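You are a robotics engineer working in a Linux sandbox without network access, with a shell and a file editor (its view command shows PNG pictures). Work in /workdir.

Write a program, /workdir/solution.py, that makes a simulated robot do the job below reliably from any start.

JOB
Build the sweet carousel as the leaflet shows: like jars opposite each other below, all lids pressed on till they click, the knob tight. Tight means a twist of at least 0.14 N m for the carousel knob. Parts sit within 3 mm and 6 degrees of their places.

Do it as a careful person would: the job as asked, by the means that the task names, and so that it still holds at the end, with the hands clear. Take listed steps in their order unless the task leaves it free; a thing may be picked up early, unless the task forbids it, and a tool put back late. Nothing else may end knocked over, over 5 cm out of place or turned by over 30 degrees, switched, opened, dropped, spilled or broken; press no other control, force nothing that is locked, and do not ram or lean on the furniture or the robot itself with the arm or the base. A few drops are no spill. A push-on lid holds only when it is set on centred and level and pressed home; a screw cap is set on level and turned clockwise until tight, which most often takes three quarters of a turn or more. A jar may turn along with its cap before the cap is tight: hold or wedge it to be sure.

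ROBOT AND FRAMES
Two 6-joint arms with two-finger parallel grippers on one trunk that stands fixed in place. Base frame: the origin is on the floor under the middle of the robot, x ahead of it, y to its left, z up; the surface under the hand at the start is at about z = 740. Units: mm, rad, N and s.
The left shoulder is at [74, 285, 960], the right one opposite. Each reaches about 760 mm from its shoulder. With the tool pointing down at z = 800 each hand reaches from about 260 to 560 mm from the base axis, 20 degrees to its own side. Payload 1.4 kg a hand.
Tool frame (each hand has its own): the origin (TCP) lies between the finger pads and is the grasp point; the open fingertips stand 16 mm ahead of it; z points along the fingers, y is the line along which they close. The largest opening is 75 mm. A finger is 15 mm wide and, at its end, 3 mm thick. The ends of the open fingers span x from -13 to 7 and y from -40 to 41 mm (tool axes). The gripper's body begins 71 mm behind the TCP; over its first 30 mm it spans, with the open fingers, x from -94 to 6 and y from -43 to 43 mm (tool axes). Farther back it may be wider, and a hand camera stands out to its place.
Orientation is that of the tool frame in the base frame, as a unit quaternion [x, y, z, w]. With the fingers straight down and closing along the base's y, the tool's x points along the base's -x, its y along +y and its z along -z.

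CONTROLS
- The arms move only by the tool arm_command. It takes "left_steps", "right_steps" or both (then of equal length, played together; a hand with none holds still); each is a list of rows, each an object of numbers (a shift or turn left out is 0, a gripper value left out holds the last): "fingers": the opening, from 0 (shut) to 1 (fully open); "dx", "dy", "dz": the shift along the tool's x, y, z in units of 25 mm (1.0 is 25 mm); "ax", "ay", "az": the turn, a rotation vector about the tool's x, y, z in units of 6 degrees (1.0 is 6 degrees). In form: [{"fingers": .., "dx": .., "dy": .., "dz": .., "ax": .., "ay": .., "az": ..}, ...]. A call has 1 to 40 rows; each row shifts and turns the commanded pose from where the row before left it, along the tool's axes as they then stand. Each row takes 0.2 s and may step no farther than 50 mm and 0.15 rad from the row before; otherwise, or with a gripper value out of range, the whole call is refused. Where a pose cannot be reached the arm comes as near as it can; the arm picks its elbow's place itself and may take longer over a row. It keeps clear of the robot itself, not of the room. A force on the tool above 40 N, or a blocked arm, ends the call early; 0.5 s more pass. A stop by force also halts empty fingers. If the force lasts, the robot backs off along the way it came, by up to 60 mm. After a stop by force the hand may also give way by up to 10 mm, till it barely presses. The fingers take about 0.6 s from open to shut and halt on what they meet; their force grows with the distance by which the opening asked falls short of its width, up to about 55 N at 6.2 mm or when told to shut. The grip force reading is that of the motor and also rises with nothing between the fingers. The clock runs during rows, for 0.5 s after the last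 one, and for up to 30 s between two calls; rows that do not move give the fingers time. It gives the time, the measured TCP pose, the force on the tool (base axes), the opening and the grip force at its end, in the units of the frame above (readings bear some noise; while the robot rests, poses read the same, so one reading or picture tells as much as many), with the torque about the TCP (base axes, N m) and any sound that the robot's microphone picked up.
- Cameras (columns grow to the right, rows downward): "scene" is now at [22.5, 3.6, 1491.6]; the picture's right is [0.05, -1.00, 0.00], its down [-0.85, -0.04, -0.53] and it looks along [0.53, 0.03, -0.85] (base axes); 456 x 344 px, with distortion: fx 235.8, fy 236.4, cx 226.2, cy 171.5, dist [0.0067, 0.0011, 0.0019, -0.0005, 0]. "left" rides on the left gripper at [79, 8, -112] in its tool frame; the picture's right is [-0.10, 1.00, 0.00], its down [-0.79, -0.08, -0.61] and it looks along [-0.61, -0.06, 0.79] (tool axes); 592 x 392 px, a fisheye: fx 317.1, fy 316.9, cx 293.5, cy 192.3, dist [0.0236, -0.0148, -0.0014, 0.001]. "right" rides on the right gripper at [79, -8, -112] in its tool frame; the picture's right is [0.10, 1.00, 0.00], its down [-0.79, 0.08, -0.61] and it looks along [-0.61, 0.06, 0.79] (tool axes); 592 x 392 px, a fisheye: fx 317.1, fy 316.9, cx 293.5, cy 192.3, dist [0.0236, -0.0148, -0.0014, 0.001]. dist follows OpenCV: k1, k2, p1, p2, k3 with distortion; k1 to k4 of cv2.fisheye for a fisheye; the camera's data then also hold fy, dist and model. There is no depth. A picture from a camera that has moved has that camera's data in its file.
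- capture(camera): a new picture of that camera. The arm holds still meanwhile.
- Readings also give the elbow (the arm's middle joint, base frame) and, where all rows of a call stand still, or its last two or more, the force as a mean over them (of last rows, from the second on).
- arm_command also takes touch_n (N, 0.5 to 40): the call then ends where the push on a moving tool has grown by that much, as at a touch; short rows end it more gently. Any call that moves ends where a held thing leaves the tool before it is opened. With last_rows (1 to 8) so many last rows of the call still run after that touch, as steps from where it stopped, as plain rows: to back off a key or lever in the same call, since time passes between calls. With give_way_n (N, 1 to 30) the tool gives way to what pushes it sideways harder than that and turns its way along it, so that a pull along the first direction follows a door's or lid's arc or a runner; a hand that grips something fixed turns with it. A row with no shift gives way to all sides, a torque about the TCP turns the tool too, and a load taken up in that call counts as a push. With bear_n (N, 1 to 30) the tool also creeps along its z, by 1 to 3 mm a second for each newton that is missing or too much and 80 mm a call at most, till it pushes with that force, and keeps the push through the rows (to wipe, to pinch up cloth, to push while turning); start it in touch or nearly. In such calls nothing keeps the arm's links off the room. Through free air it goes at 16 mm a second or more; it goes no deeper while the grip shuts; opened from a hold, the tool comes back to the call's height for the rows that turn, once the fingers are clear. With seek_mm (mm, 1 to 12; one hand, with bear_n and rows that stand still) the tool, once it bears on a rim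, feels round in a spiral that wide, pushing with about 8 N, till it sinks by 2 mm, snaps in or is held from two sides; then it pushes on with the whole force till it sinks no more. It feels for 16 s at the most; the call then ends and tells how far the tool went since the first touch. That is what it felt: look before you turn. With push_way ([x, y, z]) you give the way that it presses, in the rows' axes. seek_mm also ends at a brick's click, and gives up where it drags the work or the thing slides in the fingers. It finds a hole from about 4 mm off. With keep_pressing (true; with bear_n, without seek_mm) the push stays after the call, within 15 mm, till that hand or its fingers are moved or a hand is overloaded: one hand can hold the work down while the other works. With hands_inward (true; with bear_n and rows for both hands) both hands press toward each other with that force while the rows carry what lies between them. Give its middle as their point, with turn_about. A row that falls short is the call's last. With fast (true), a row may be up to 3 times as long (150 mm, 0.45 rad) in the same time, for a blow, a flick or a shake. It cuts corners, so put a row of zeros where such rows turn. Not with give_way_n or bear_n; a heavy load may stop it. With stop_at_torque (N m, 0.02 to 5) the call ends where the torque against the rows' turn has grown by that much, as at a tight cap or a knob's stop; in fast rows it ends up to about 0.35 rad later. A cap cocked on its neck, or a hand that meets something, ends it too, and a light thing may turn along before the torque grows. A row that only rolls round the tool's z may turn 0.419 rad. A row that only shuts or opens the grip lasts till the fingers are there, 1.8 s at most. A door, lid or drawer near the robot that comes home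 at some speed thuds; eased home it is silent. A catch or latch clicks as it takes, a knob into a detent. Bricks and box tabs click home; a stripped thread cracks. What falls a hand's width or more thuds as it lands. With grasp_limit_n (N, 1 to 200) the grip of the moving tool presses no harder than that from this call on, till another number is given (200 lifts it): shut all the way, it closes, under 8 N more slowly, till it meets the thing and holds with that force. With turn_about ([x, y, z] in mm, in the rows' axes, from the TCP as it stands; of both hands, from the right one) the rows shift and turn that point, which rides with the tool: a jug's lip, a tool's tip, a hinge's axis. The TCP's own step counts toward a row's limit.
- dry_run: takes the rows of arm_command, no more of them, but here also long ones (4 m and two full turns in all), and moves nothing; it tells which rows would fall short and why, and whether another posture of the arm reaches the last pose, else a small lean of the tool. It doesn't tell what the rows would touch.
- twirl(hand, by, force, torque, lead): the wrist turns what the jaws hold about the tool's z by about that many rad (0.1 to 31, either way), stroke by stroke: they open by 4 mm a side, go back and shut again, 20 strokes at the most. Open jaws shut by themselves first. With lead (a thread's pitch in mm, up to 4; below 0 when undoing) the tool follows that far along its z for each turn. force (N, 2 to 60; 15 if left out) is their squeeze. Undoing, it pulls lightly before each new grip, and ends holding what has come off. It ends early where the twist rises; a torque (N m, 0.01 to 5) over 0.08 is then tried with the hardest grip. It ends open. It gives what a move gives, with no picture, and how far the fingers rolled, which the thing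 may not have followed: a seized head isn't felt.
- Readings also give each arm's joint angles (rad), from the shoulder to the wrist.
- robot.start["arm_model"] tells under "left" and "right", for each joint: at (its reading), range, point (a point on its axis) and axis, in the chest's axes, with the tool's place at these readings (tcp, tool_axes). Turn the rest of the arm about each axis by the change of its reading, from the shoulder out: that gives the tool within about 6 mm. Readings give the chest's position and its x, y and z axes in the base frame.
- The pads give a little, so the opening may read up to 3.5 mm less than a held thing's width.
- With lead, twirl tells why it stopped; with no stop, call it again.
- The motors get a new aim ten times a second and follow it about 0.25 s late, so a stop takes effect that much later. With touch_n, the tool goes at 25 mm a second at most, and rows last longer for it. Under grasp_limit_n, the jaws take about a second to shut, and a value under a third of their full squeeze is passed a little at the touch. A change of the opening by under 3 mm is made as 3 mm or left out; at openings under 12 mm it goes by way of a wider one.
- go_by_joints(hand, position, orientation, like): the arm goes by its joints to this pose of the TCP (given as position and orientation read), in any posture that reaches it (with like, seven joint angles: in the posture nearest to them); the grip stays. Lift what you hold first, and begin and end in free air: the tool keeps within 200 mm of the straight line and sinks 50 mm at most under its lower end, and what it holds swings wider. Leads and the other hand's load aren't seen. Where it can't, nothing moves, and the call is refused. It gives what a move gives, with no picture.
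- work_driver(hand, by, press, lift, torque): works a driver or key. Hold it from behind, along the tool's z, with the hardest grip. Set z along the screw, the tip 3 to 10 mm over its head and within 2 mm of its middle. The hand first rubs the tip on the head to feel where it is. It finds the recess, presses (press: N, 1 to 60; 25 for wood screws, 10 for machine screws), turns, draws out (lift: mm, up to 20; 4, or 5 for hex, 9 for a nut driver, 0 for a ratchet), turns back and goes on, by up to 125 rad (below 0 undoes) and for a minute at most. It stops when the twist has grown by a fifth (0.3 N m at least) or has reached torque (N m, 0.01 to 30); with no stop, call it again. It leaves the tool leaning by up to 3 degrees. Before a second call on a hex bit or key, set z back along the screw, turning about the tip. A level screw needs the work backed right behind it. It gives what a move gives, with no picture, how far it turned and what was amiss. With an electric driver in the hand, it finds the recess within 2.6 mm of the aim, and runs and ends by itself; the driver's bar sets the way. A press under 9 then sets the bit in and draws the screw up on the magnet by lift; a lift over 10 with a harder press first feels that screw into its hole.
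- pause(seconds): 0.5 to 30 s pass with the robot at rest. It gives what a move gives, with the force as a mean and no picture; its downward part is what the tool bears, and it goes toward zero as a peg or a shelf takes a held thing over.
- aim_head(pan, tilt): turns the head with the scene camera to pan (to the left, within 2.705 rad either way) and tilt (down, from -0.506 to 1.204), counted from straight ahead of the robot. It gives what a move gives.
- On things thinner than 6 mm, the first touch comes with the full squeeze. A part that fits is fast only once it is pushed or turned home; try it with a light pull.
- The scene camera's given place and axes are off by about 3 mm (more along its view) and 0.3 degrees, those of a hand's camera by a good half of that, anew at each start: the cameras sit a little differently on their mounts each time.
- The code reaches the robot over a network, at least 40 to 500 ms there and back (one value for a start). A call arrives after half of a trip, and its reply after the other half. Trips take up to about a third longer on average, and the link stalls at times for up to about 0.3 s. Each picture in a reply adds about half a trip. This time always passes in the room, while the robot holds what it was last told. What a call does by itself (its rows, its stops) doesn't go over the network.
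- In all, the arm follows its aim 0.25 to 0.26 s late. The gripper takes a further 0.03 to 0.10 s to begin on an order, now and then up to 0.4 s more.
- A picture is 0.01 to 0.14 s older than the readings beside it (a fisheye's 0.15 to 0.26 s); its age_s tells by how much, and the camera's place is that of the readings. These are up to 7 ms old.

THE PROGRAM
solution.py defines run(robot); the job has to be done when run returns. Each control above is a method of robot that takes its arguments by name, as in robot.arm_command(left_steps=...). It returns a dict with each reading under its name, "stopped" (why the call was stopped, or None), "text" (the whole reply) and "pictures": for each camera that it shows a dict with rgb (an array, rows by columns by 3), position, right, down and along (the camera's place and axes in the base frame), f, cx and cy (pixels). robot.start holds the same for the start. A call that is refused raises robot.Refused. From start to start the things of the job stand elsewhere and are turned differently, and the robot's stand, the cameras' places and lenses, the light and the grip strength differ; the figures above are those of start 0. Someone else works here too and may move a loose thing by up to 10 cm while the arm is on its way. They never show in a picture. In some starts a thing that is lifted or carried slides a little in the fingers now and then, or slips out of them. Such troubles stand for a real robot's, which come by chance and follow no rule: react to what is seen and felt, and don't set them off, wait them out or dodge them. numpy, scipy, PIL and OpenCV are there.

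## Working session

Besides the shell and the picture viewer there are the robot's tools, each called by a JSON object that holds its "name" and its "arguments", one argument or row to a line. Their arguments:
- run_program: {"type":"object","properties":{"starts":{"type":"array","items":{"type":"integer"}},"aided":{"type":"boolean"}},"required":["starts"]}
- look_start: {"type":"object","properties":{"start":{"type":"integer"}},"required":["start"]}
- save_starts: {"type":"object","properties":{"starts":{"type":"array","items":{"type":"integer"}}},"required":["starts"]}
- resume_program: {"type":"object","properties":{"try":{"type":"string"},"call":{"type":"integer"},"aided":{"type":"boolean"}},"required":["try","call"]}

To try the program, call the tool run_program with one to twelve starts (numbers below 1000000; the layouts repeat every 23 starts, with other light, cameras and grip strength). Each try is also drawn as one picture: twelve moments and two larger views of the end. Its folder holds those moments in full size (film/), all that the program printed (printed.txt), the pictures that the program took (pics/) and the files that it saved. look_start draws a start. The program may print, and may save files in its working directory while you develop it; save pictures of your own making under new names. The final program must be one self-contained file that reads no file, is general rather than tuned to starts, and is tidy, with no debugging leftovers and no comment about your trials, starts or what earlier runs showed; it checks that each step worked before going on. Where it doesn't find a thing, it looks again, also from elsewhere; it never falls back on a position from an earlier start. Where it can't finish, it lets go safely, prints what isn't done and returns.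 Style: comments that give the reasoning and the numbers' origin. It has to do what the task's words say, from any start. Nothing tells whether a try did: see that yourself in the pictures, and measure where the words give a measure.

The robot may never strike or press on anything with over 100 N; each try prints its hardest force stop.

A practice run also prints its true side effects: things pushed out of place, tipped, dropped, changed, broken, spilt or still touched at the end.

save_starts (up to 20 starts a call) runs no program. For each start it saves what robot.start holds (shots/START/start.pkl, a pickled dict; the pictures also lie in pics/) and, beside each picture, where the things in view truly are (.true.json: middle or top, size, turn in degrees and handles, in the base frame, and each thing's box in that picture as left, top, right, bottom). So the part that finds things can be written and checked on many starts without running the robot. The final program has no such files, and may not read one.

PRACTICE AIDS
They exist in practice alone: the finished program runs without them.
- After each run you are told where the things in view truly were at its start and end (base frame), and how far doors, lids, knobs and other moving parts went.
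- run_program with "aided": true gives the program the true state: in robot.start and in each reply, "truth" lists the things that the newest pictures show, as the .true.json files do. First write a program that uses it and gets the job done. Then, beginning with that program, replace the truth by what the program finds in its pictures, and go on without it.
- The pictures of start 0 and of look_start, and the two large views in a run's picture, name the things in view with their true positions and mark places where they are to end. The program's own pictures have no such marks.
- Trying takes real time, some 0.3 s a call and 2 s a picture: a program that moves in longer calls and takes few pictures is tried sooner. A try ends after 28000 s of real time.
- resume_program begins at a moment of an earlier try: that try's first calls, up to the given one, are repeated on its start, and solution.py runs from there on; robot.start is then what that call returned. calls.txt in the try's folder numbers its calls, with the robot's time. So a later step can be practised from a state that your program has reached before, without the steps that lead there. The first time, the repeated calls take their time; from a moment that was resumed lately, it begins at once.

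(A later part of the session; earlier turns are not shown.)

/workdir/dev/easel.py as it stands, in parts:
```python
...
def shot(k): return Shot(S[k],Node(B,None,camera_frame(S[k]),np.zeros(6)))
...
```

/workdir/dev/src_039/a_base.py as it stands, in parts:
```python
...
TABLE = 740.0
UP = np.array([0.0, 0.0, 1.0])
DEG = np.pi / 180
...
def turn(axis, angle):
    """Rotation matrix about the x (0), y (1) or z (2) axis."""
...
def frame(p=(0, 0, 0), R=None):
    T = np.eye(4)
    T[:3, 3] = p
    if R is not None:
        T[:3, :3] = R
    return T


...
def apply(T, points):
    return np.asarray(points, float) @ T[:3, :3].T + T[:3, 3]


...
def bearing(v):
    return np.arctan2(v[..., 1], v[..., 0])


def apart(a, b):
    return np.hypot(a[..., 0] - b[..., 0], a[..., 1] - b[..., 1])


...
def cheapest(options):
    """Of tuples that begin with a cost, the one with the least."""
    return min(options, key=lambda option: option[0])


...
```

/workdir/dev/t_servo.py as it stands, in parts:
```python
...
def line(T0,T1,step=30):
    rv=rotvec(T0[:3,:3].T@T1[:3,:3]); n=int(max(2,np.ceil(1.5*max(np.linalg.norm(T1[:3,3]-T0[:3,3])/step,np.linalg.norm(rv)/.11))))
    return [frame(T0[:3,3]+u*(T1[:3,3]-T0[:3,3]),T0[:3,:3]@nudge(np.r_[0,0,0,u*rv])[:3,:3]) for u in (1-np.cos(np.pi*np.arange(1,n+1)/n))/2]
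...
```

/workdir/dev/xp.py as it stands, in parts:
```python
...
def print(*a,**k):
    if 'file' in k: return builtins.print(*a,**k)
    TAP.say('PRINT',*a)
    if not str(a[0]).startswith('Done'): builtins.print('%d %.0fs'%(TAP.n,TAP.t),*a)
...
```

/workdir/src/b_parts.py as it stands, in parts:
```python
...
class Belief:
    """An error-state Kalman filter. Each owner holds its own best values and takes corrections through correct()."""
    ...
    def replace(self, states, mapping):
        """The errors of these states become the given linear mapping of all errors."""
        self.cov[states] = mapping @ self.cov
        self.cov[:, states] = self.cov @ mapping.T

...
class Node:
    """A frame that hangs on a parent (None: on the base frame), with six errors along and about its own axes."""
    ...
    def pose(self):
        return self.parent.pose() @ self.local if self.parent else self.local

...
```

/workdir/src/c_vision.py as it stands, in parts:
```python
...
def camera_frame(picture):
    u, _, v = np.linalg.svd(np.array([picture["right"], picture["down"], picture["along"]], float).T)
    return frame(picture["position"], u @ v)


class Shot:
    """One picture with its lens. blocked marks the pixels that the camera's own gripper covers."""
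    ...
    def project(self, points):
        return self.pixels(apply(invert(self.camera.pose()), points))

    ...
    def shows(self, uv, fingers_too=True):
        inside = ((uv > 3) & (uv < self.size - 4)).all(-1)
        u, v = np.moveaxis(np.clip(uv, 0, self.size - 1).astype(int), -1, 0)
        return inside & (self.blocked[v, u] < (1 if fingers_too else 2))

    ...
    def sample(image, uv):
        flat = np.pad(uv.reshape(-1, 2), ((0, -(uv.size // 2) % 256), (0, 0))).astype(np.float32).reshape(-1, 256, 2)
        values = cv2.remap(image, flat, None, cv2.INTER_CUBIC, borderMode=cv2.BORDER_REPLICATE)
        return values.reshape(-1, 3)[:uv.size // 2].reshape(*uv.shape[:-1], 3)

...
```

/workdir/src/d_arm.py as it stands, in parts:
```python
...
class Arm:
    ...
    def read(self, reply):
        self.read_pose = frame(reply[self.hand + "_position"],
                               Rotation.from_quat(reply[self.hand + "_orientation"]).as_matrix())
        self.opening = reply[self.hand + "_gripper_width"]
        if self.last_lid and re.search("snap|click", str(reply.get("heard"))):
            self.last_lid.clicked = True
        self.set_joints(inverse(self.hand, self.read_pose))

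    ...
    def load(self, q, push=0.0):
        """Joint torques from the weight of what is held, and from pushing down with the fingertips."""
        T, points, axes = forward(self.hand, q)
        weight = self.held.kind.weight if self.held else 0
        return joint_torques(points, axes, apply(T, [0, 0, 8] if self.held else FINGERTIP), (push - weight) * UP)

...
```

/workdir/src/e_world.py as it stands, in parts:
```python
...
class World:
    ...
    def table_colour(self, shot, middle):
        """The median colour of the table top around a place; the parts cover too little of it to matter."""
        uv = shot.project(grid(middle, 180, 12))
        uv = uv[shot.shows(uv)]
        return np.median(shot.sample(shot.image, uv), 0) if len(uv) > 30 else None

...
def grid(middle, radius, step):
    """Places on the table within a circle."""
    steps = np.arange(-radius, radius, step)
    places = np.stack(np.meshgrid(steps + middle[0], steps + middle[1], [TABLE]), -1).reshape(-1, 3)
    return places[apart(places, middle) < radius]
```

View /workdir/v/a.png

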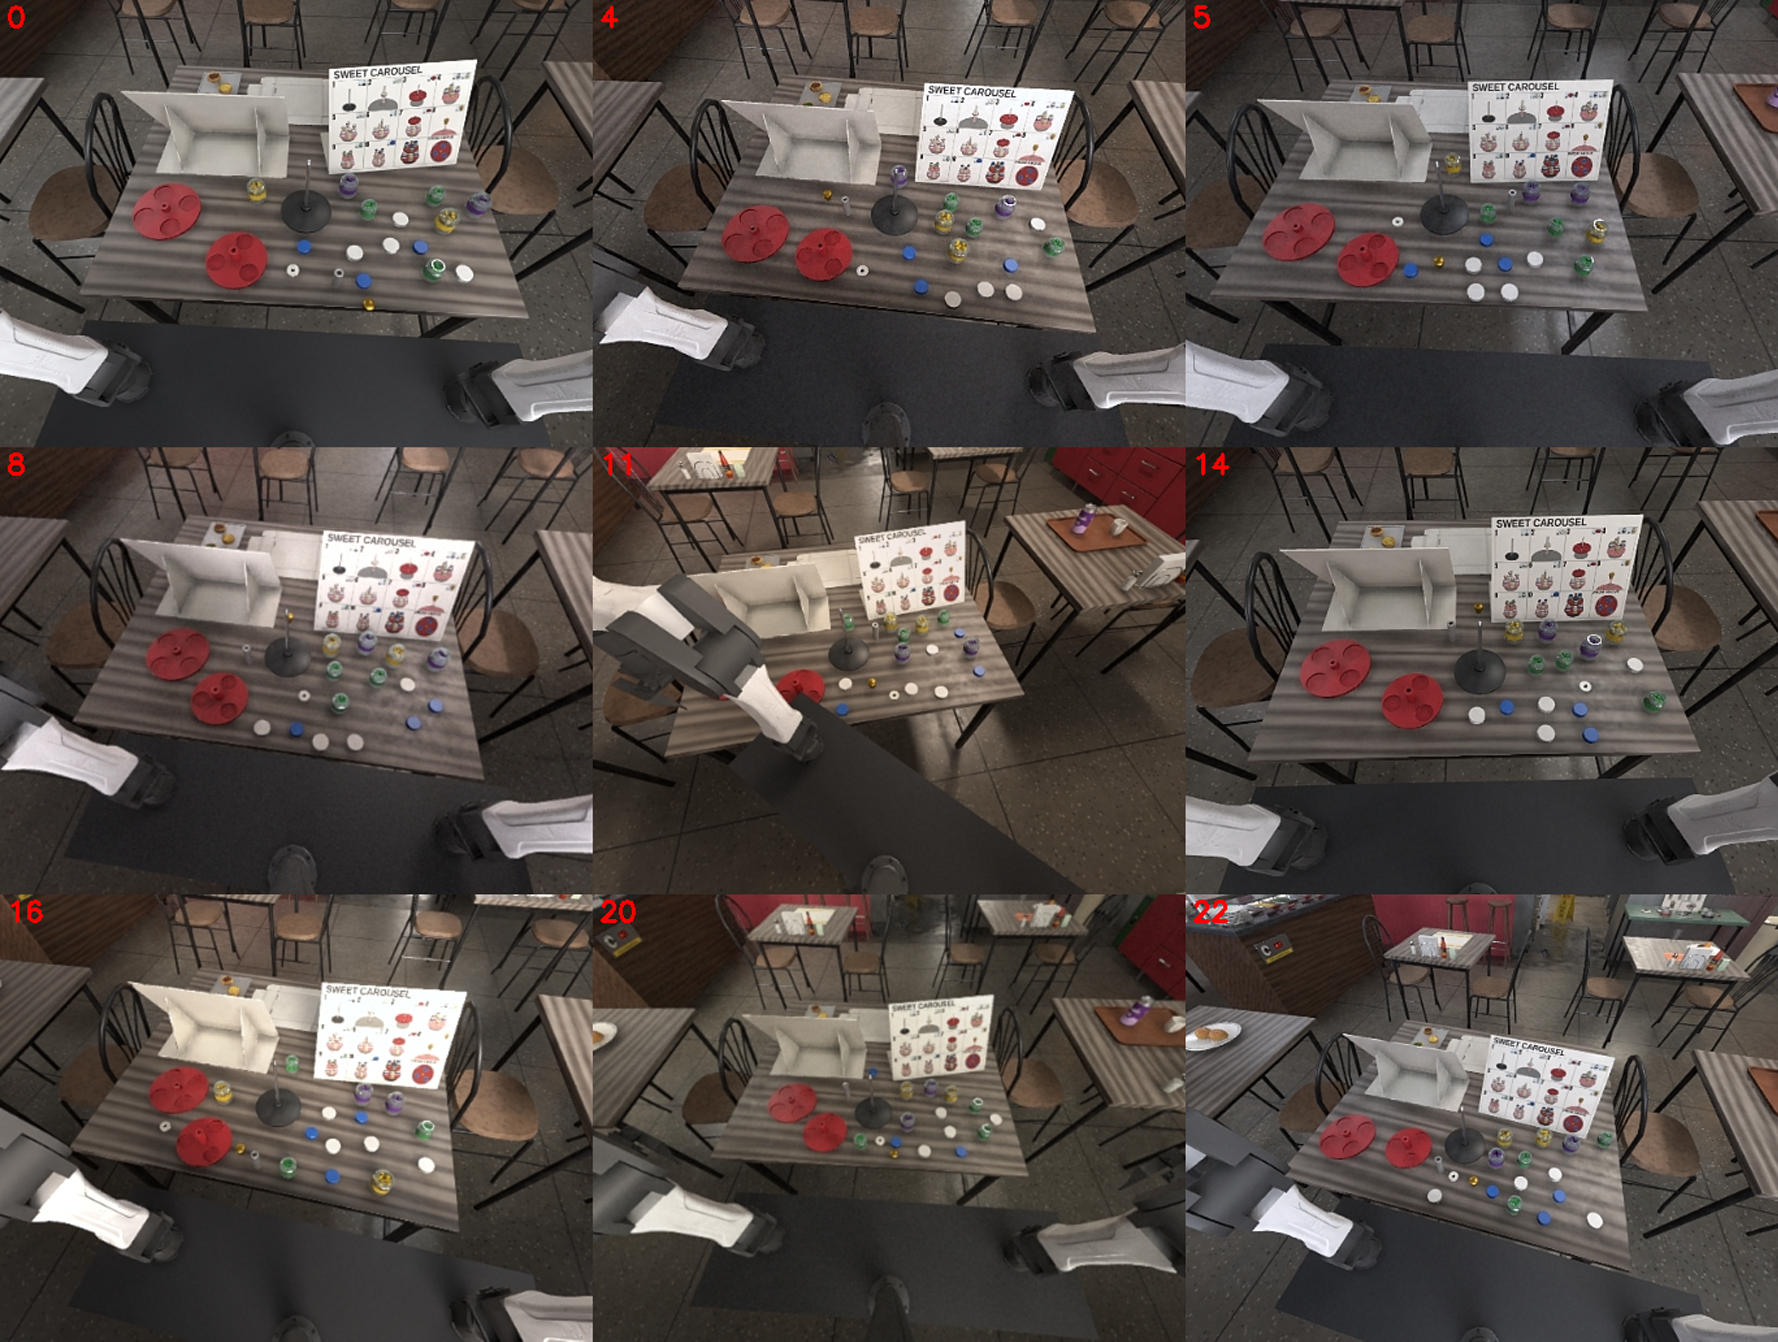

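```bash
cd /workdir && cat > dev/easel2.py <<'E'
import pickle,glob,sys,time
exec(''.join(open(f).read() for f in sorted(glob.glob('/workdir/src/*.py'))))
np.set_printoptions(suppress=True,precision=2,linewidth=200)
S=pickle.load(open('dev/scenes.pkl','rb')); B=Belief()
EASEL = np.array([(x, y, z) for x, z in ((0, 0), (149, 262), (189, 0)) for y in (-210, 210)], float)
EASEL_EDGES = ((0, 1), (2, 3), (4, 5), (0, 2), (1, 3), (0, 4), (1, 5))
def easels(shot, places, colour, ahead):
    white = np.clip(shot.image / colour, 1, 1.6)
    middle = EASEL.mean(0)
    edges = np.vstack([np.linspace(EASEL[i], EASEL[j], 8)[1:-1] for i, j in EASEL_EDGES]) - middle
    def best(places, angles, band):
        options = []
        for angle in angles:
            R = turn(2, angle)
            inside, outside = (shot.sample(white, shot.project(places[:, None] + (middle + size * edges) @ R.T)).min(2).mean(1)
                               for size in (1 - band, 1 + band))
            options.append(((outside - inside).min(), places[np.argmin(outside - inside)], angle))
        return cheapest(options)
    out=[]
    for facing in (ahead, ahead + np.pi):
        cost, place, angle = best(places, facing + np.arange(-45, 46, 5) * DEG, .12)
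        for fine in (1,.4):
            cost, place, angle = best(grid(place, 45*fine, 6*fine), angle + np.arange(-8, 9, 2) * DEG*fine, .06*fine**.7)
        out.append((cost,frame(place, turn(2, angle))))
    return out
ims=[]
for k in range(23):
    sh=Shot(S[k],Node(B,None,camera_frame(S[k]),np.zeros(6))); eye=sh.camera.pose(); mid=eye[:3, 3] + eye[:3, 2] * (TABLE - eye[2, 3]) / eye[2, 2]
    col=World.table_colour(None,sh,mid); t=time.time()
    pl=grid(mid,700,20); pl=pl[sh.shows(sh.project(pl))]
    r=easels(sh,pl,col,bearing(mid)); print(k,'%.1fs'%(time.time()-t),mid[:2].round(),[(round(-c,2),T[:2,3].round(),round(bearing(T[:3,0])/DEG)) for c,T in r])
    im=cv2.resize(sh.image[...,::-1].astype(np.uint8),None,fx=2,fy=2,interpolation=cv2.INTER_CUBIC)
    for c,T in r:
        uv=(sh.project(apply(T,EASEL))+.5)*2-.5
        for i,j in EASEL_EDGES: cv2.line(im,tuple(np.round(uv[i]).astype(int).tolist()),tuple(np.round(uv[j]).astype(int).tolist()),(0,0,255),1)
    ims.append(im[70:340,150:780])
ims.append(0*ims[0])
cv2.imwrite('v/a.png',np.vstack([np.hstack(ims[i*3:i*3+3]) for i in range(8)]))
E
python dev/easel2.py
```

```text
0 1.7s [487.  27.] [(np.float32(0.37), array([ 712., -276.]), 8), (np.float32(0.35), array([846., 274.]), 179)]
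1 1.8s [425.  19.] [(np.float32(0.33), array([ 605., -295.]), 11), (np.float32(0.29), array([747., 275.]), 180)]
2 1.7s [397.  44.] [(np.float32(0.22), array([552., 370.]), 0), (np.float32(0.29), array([742., 368.]), 179)]
3 1.7s [504.  24.] [(np.float32(0.27), array([ 683., -214.]), 4), (np.float32(0.21), array([842., 374.]), 179)]
4 1.7s [456.  55.] [(np.float32(0.28), array([599., 320.]), 0), (np.float32(0.36), array([786., 320.]), 180)]
5 1.7s [550.  25.] [(np.float32(0.32), array([ 728., -146.]), 4), (np.float32(0.35), array([898., 427.]), 180)]
6 1.7s [418.  68.] [(np.float32(0.25), array([ 739., -126.]), -3), (np.float32(0.27), array([906., 380.]), 179)]
7 1.6s [468.  11.] [(np.float32(0.3), array([627., -61.]), -4), (np.float32(0.33), array([792., 427.]), 180)]
8 1.6s [452.  68.] [(np.float32(0.18), array([623., 350.]), 11), (np.float32(0.24), array([797., 371.]), 179)]
9 1.7s [527.  62.] [(np.float32(0.34), array([ 694., -147.]), 3), (np.float32(0.27), array([851., 417.]), 179)]
10 1.7s [436.  34.] [(np.float32(0.34), array([ 629., -251.]), -4), (np.float32(0.28), array([793., 322.]), 179)]
11 1.8s [424. 322.] [(np.float32(0.35), array([742., 388.]), 49), (np.float32(0.18), array([448., 900.]), -137)]
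12 1.7s [512.  31.] [(np.float32(0.36), array([ 690., -155.]), 3), (np.float32(0.31), array([840., 416.]), -180)]
13 1.8s [492.  98.] [(np.float32(0.16), array([610., 480.]), -1), (np.float32(0.19), array([804., 477.]), 179)]
14 1.7s [499. -11.] [(np.float32(0.26), array([655., 275.]), 1), (np.float32(0.33), array([849., 278.]), 180)]
15 1.7s [542.  81.] [(np.float32(0.24), array([700., 426.]), 0), (np.float32(0.31), array([892., 426.]), -180)]
16 1.7s [498. 123.] [(np.float32(0.34), array([ 697., -112.]), 6), (np.float32(0.36), array([846., 475.]), -179)]
17 1.7s [492.  74.] [(np.float32(0.25), array([656., 424.]), 0), (np.float32(0.34), array([850., 426.]), -179)]
18 1.7s [587. -71.] [(np.float32(0.21), array([706., 265.]), 4), (np.float32(0.23), array([903., 277.]), 178)]
19 1.6s [512.  81.] [(np.float32(0.21), array([657., 479.]), 0), (np.float32(0.24), array([848., 477.]), 179)]
20 1.8s [508.  34.] [(np.float32(0.26), array([ 752., -184.]), 10), (np.float32(0.23), array([896., 370.]), 180)]
21 1.7s [461. -60.] [(np.float32(0.35), array([ 631., -237.]), 2), (np.float32(0.37), array([797., 320.]), -180)]
22 1.8s [604. 162.] [(np.float32(0.29), array([619., -34.]), -4), (np.float32(0.13), array([743., -29.]), -175)]
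```

View /workdir/v/a.png

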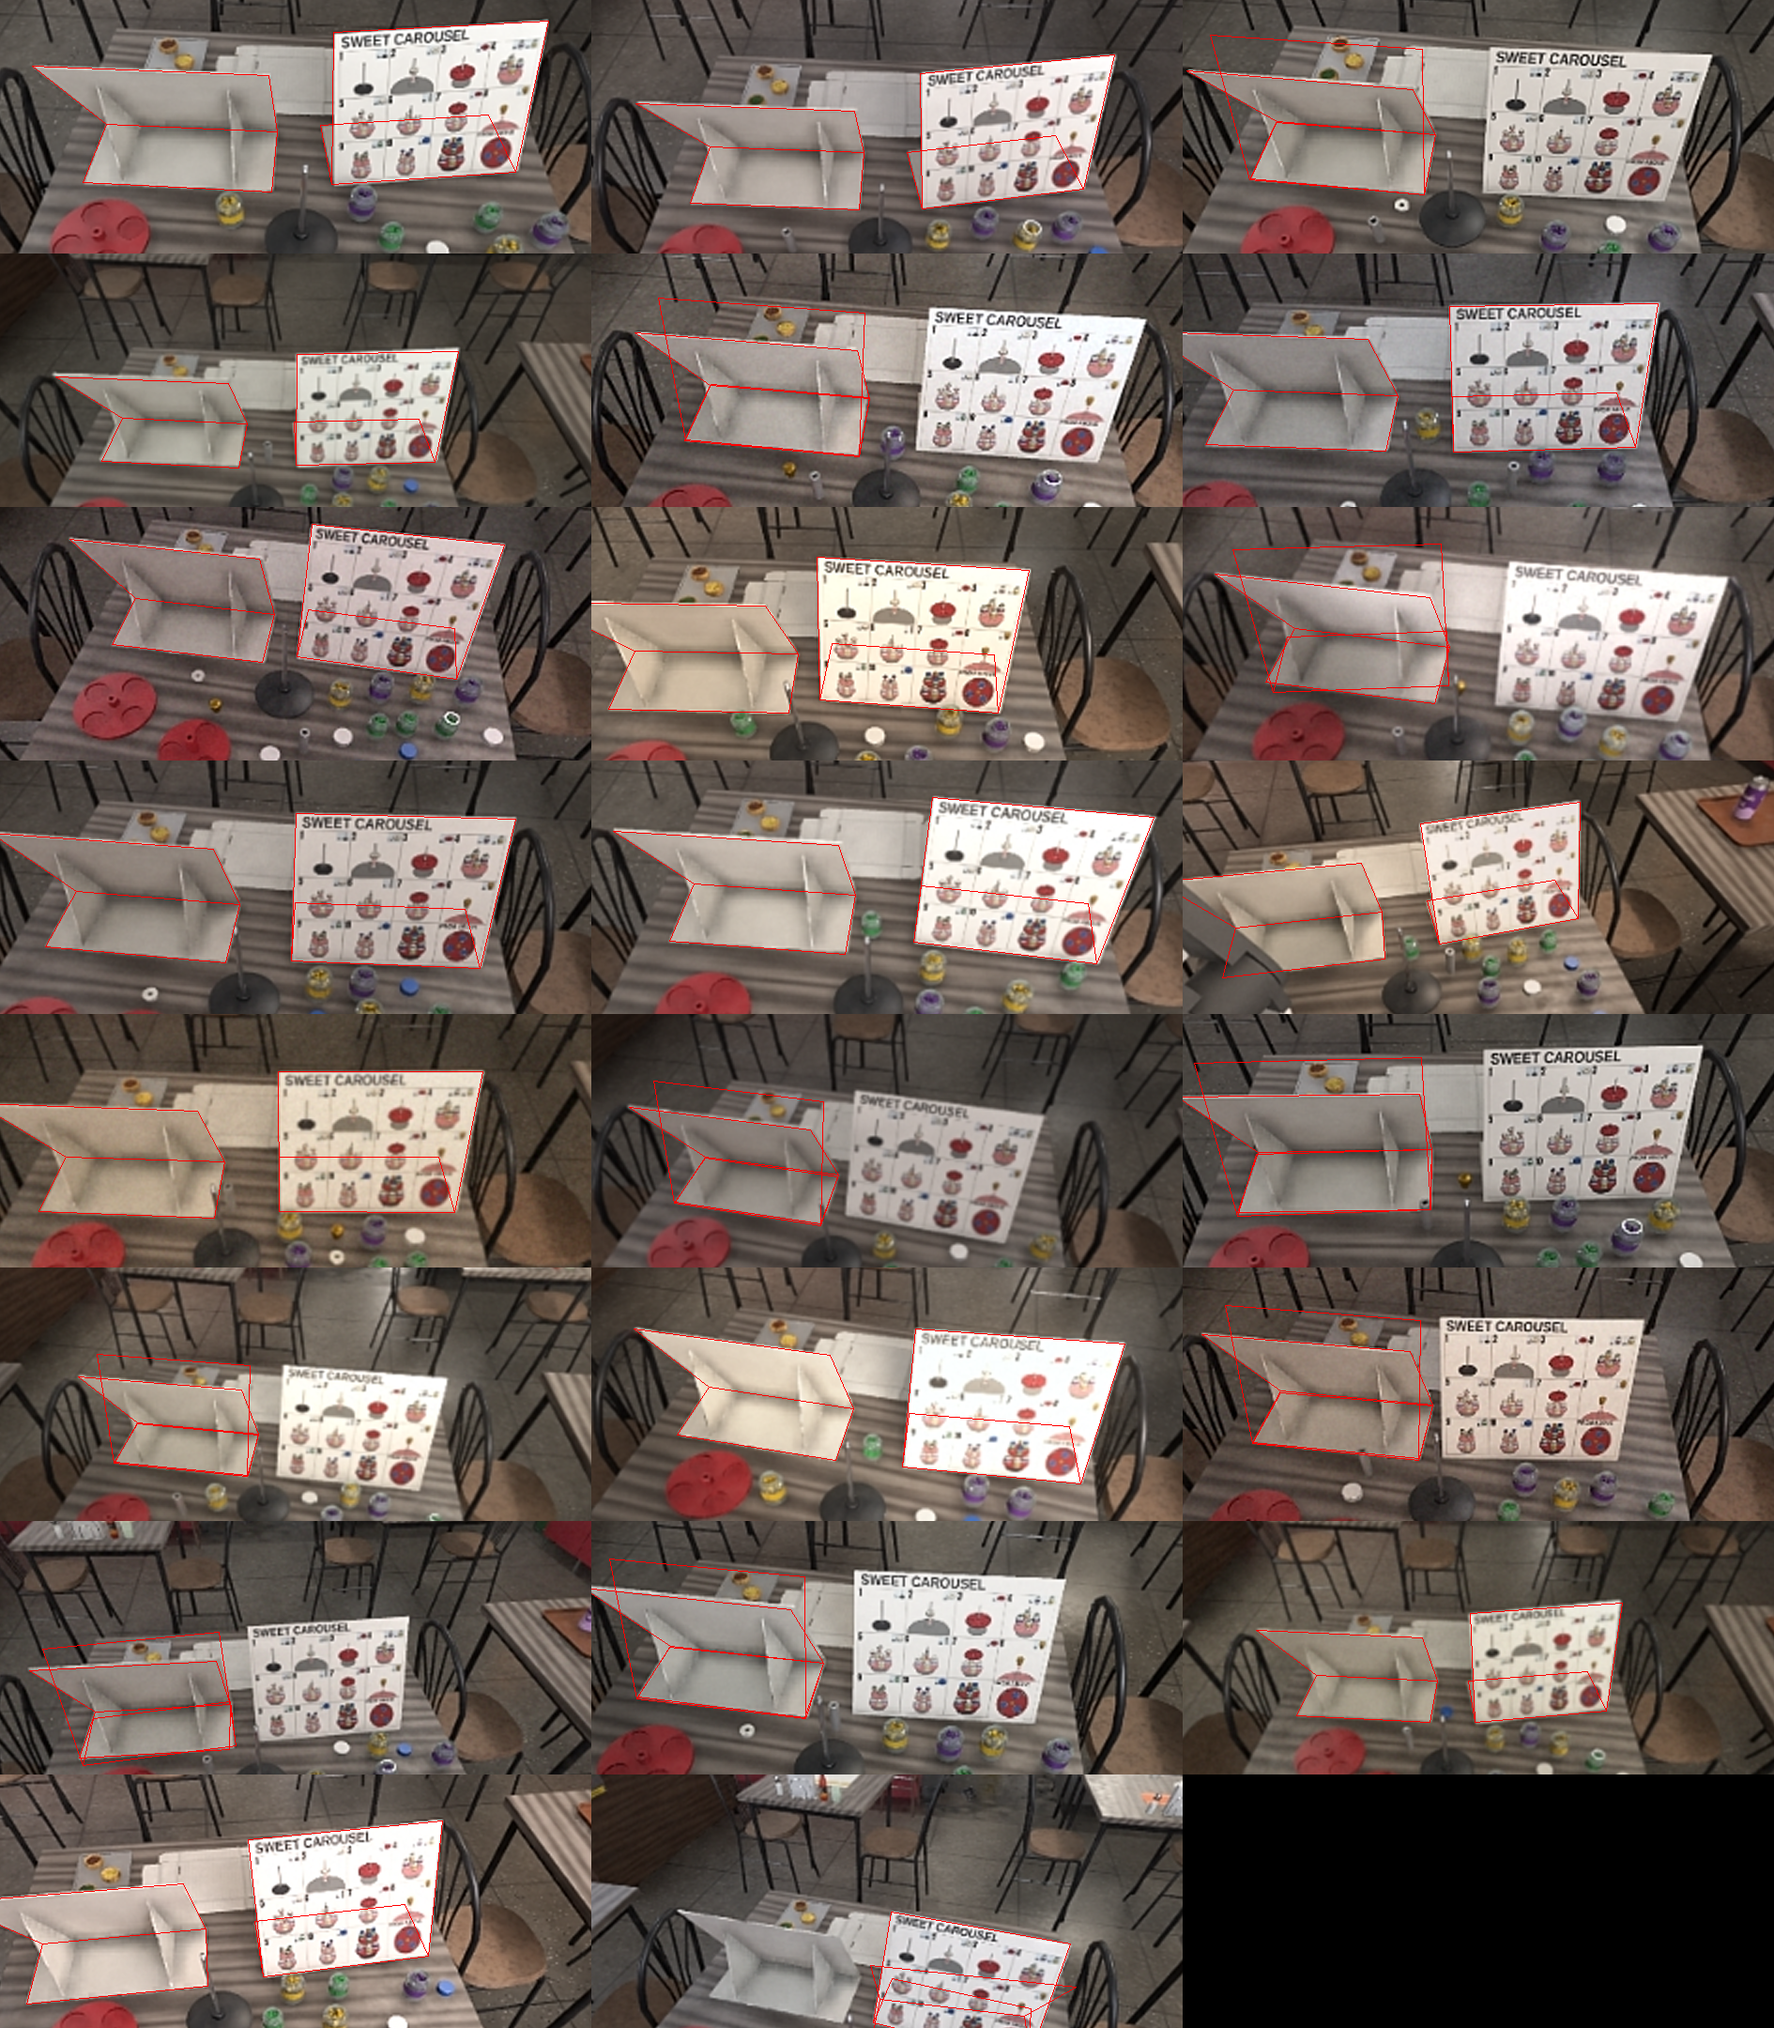

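```bash
cd /workdir && python - <<'E'
import re
s=open('dev/easel2.py').read()
i=s.index('def easels'); j=s.index('ims=[]')
s=s[:i]+'''def easels(shot, middle):
    # Closing the picture wipes out the leaflet's drawings.
    light = np.log(cv2.morphologyEx(shot.image, cv2.MORPH_CLOSE, np.ones((9, 9))) + 10)
    centre = EASEL.mean(0)
    edges = np.vstack([np.linspace(EASEL[i], EASEL[j], 8)[1:-1] for i, j in EASEL_EDGES]) - centre

    def best(places, angles, band):
        options = []
        for angle in angles:
            inside, outside = (shot.sample(light, shot.project(places[:, None] + size * edges @ turn(2, angle).T + centre[2] * UP)).min(2)
                               for size in (1 - band, 1 + band))
            costs = np.tanh((outside - inside) / .3).mean(1)
            options.append((costs.min(), places[costs.argmin()], angle))
        return cheapest(options)

    places, poses = grid(middle, 700, 20), []
    places = places[shot.shows(shot.project(places))]
    for facing in bearing(middle) + np.array([np.pi, 0]):
        cost, place, angle = best(places, facing + np.arange(-45, 46, 5) * DEG, .12)
        for step, band in ((6, .06), (2.5, .03)):
            cost, place, angle = best(grid(place, 7 * step, step), angle + np.arange(-4, 5) * step / 3 * DEG, band)
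        poses.append((cost, frame(place, turn(2, angle)) @ frame(-centre * [1, 1, 0])))
        places = places[apart(places, place) > 400]
    return poses
'''+s[j:].replace('easels(sh,pl,col,bearing(mid))','easels(sh,mid)').replace('round(-c,2)','round(-float(c),2)')
open('dev/easel2.py','w').write(s)
E
python dev/easel2.py
```

```text
0 1.5s [487.  27.] [(0.53, array([849., 274.]), 180), (0.67, array([ 712., -281.]), 8)]
1 1.5s [425.  19.] [(0.53, array([750., 273.]), 180), (0.65, array([ 608., -299.]), 11)]
2 1.4s [397.  44.] [(0.23, array([ 506., -220.]), -167), (0.29, array([572., 341.]), 12)]
3 1.5s [504.  24.] [(0.36, array([854., 385.]), -179), (0.64, array([ 683., -217.]), 6)]
4 1.4s [456.  55.] [(0.57, array([788., 321.]), 180), (0.63, array([ 635., -234.]), 2)]
5 1.4s [550.  25.] [(0.44, array([900., 428.]), -180), (0.62, array([ 727., -152.]), 5)]
6 1.4s [418.  68.] [(0.37, array([907., 379.]), 179), (0.54, array([ 737., -131.]), 0)]
7 1.5s [468.  11.] [(0.54, array([794., 428.]), -180), (0.58, array([627., -60.]), -4)]
8 1.4s [452.  68.] [(0.52, array([802., 376.]), 180), (0.6, array([ 625., -185.]), 1)]
9 1.4s [527.  62.] [(0.38, array([854., 417.]), -180), (0.63, array([ 694., -152.]), 4)]
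10 1.3s [436.  34.] [(0.54, array([798., 322.]), 179), (0.67, array([ 626., -257.]), -4)]
11 1.4s [424. 322.] [(0.36, array([870., 526.]), -131), (0.27, array([362., 693.]), 46)]
12 1.3s [512.  31.] [(0.46, array([840., 415.]), -180), (0.66, array([ 690., -164.]), 4)]
13 1.3s [492.  98.] [(0.27, array([783.,  10.]), -165), (0.31, array([614., 479.]), 1)]
14 1.3s [499. -11.] [(0.24, array([ 437., -233.]), -137), (0.61, array([ 687., -258.]), -1)]
15 1.4s [542.  81.] [(0.53, array([892., 425.]), -179), (0.56, array([714., -78.]), 1)]
16 1.4s [498. 123.] [(0.6, array([847., 473.]), -179), (0.67, array([ 696., -119.]), 7)]
17 1.4s [492.  74.] [(0.27, array([816., -41.]), -174), (0.26, array([ 262., -298.]), 28)]
18 1.4s [587. -71.] [(0.25, array([1041., -317.]), 169), (0.4, array([715., 278.]), -1)]
19 1.4s [512.  81.] [(0.41, array([856., 482.]), -179), (0.56, array([701., -46.]), 3)]
20 1.4s [508.  34.] [(0.35, array([ 938., -147.]), -167), (0.35, array([702., 364.]), 4)]
21 1.4s [461. -60.] [(0.59, array([799., 321.]), -180), (0.66, array([ 631., -239.]), 2)]
22 1.4s [604. 162.] [(0.41, array([805., 473.]), -180), (0.54, array([617., -34.]), -3)]
```

```bash
cd /workdir && python - <<'E'
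import re
s=open('dev/easel2.py').read()
i=s.index('def easels'); j=s.index('ims=[]')
s=s[:i]+'''def easels(shot, middle):
    # Closing the picture wipes out the leaflet's drawings.
    light = np.log(cv2.morphologyEx(shot.image, cv2.MORPH_CLOSE, np.ones((7, 7))) + 10)
    centre = EASEL.mean(0)
    edges = np.vstack([np.linspace(EASEL[i], EASEL[j], 8)[1:-1] for i, j in EASEL_EDGES]) - centre

    def best(places, angles, band):
        options = []
        for angle in angles:
            inside, outside = (shot.sample(light, shot.project(places[:, None] + size * edges @ turn(2, angle).T + centre[2] * UP)).min(2)
                               for size in (1 - band, 1 + band))
            costs = np.tanh((outside - inside) / .3).mean(1)
            options.append((costs.min(), places[costs.argmin()], angle))
        return cheapest(options)

    places, poses = grid(middle, 700, 15), []
    places = places[shot.shows(shot.project(places))]
    for facing in bearing(middle) + np.array([0, np.pi]):
        options = []
        for angle in facing + np.arange(-45, 46, 5) * DEG:
            cost, place, angle = best(places, [angle], .08)
            for step, band in ((5, .05), (2, .03)):
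                cost, place, angle = best(grid(place, 5 * step, step), angle + np.arange(-2, 3) * step / 3 * DEG, band)
            options.append((cost, place, angle))
        cost, place, angle = cheapest(options)
        poses.append((cost, frame(place, turn(2, angle)) @ frame(-centre * [1, 1, 0])))
        places = places[apart(places, place) > 400]
    return poses
'''+s[j:]
open('dev/easel2.py','w').write(s)
E
python dev/easel2.py
```

```text
0 2.8s [487.  27.] [(0.71, array([ 710., -276.]), 9), (0.56, array([848., 273.]), 180)]
1 2.8s [425.  19.] [(0.67, array([ 604., -294.]), 11), (0.55, array([750., 275.]), 180)]
2 2.7s [397.  44.] [(0.62, array([ 579., -187.]), 4), (0.38, array([747., 371.]), -180)]
3 2.5s [504.  24.] [(0.62, array([ 684., -215.]), 5), (0.38, array([856., 386.]), -179)]
4 2.4s [456.  55.] [(0.64, array([ 635., -225.]), 1), (0.59, array([788., 321.]), -180)]
5 2.5s [550.  25.] [(0.63, array([ 729., -151.]), 5), (0.48, array([900., 429.]), -179)]
6 2.8s [418.  68.] [(0.54, array([ 738., -131.]), -2), (0.4, array([906., 378.]), 179)]
7 2.7s [468.  11.] [(0.59, array([626., -67.]), -4), (0.55, array([793., 427.]), 180)]
8 2.4s [452.  68.] [(0.59, array([ 624., -186.]), 1), (0.55, array([800., 376.]), 180)]
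9 2.3s [527.  62.] [(0.63, array([ 695., -146.]), 4), (0.41, array([855., 419.]), -180)]
10 2.6s [436.  34.] [(0.66, array([ 626., -257.]), -4), (0.56, array([799., 323.]), 179)]
11 2.8s [424. 322.] [(0.64, array([743., 390.]), 50), (0.32, array([451., 891.]), -141)]
12 2.5s [512.  31.] [(0.66, array([ 689., -164.]), 4), (0.5, array([841., 417.]), -179)]
13 2.6s [492.  98.] [(0.46, array([646.,  -2.]), -3), (0.33, array([807., 479.]), -180)]
14 2.4s [499. -11.] [(0.64, array([ 689., -259.]), 0), (0.45, array([851., 277.]), -180)]
15 2.7s [542.  81.] [(0.58, array([716., -80.]), 0), (0.58, array([893., 426.]), -180)]
16 2.7s [498. 123.] [(0.67, array([ 698., -118.]), 7), (0.63, array([846., 474.]), -179)]
17 2.4s [492.  74.] [(0.59, array([698., -46.]), 7), (0.44, array([849., 424.]), -180)]
18 2.7s [587. -71.] [(0.55, array([ 729., -219.]), 0), (0.35, array([897., 272.]), 177)]
19 2.5s [512.  81.] [(0.54, array([700., -49.]), 4), (0.42, array([857., 481.]), -179)]
20 2.5s [508.  34.] [(0.64, array([ 753., -185.]), 12), (0.43, array([902., 370.]), -179)]
21 2.2s [461. -60.] [(0.67, array([ 631., -234.]), 2), (0.61, array([799., 323.]), -180)]
22 2.5s [604. 162.] [(0.55, array([617., -36.]), -3), (0.44, array([804., 472.]), -180)]
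```

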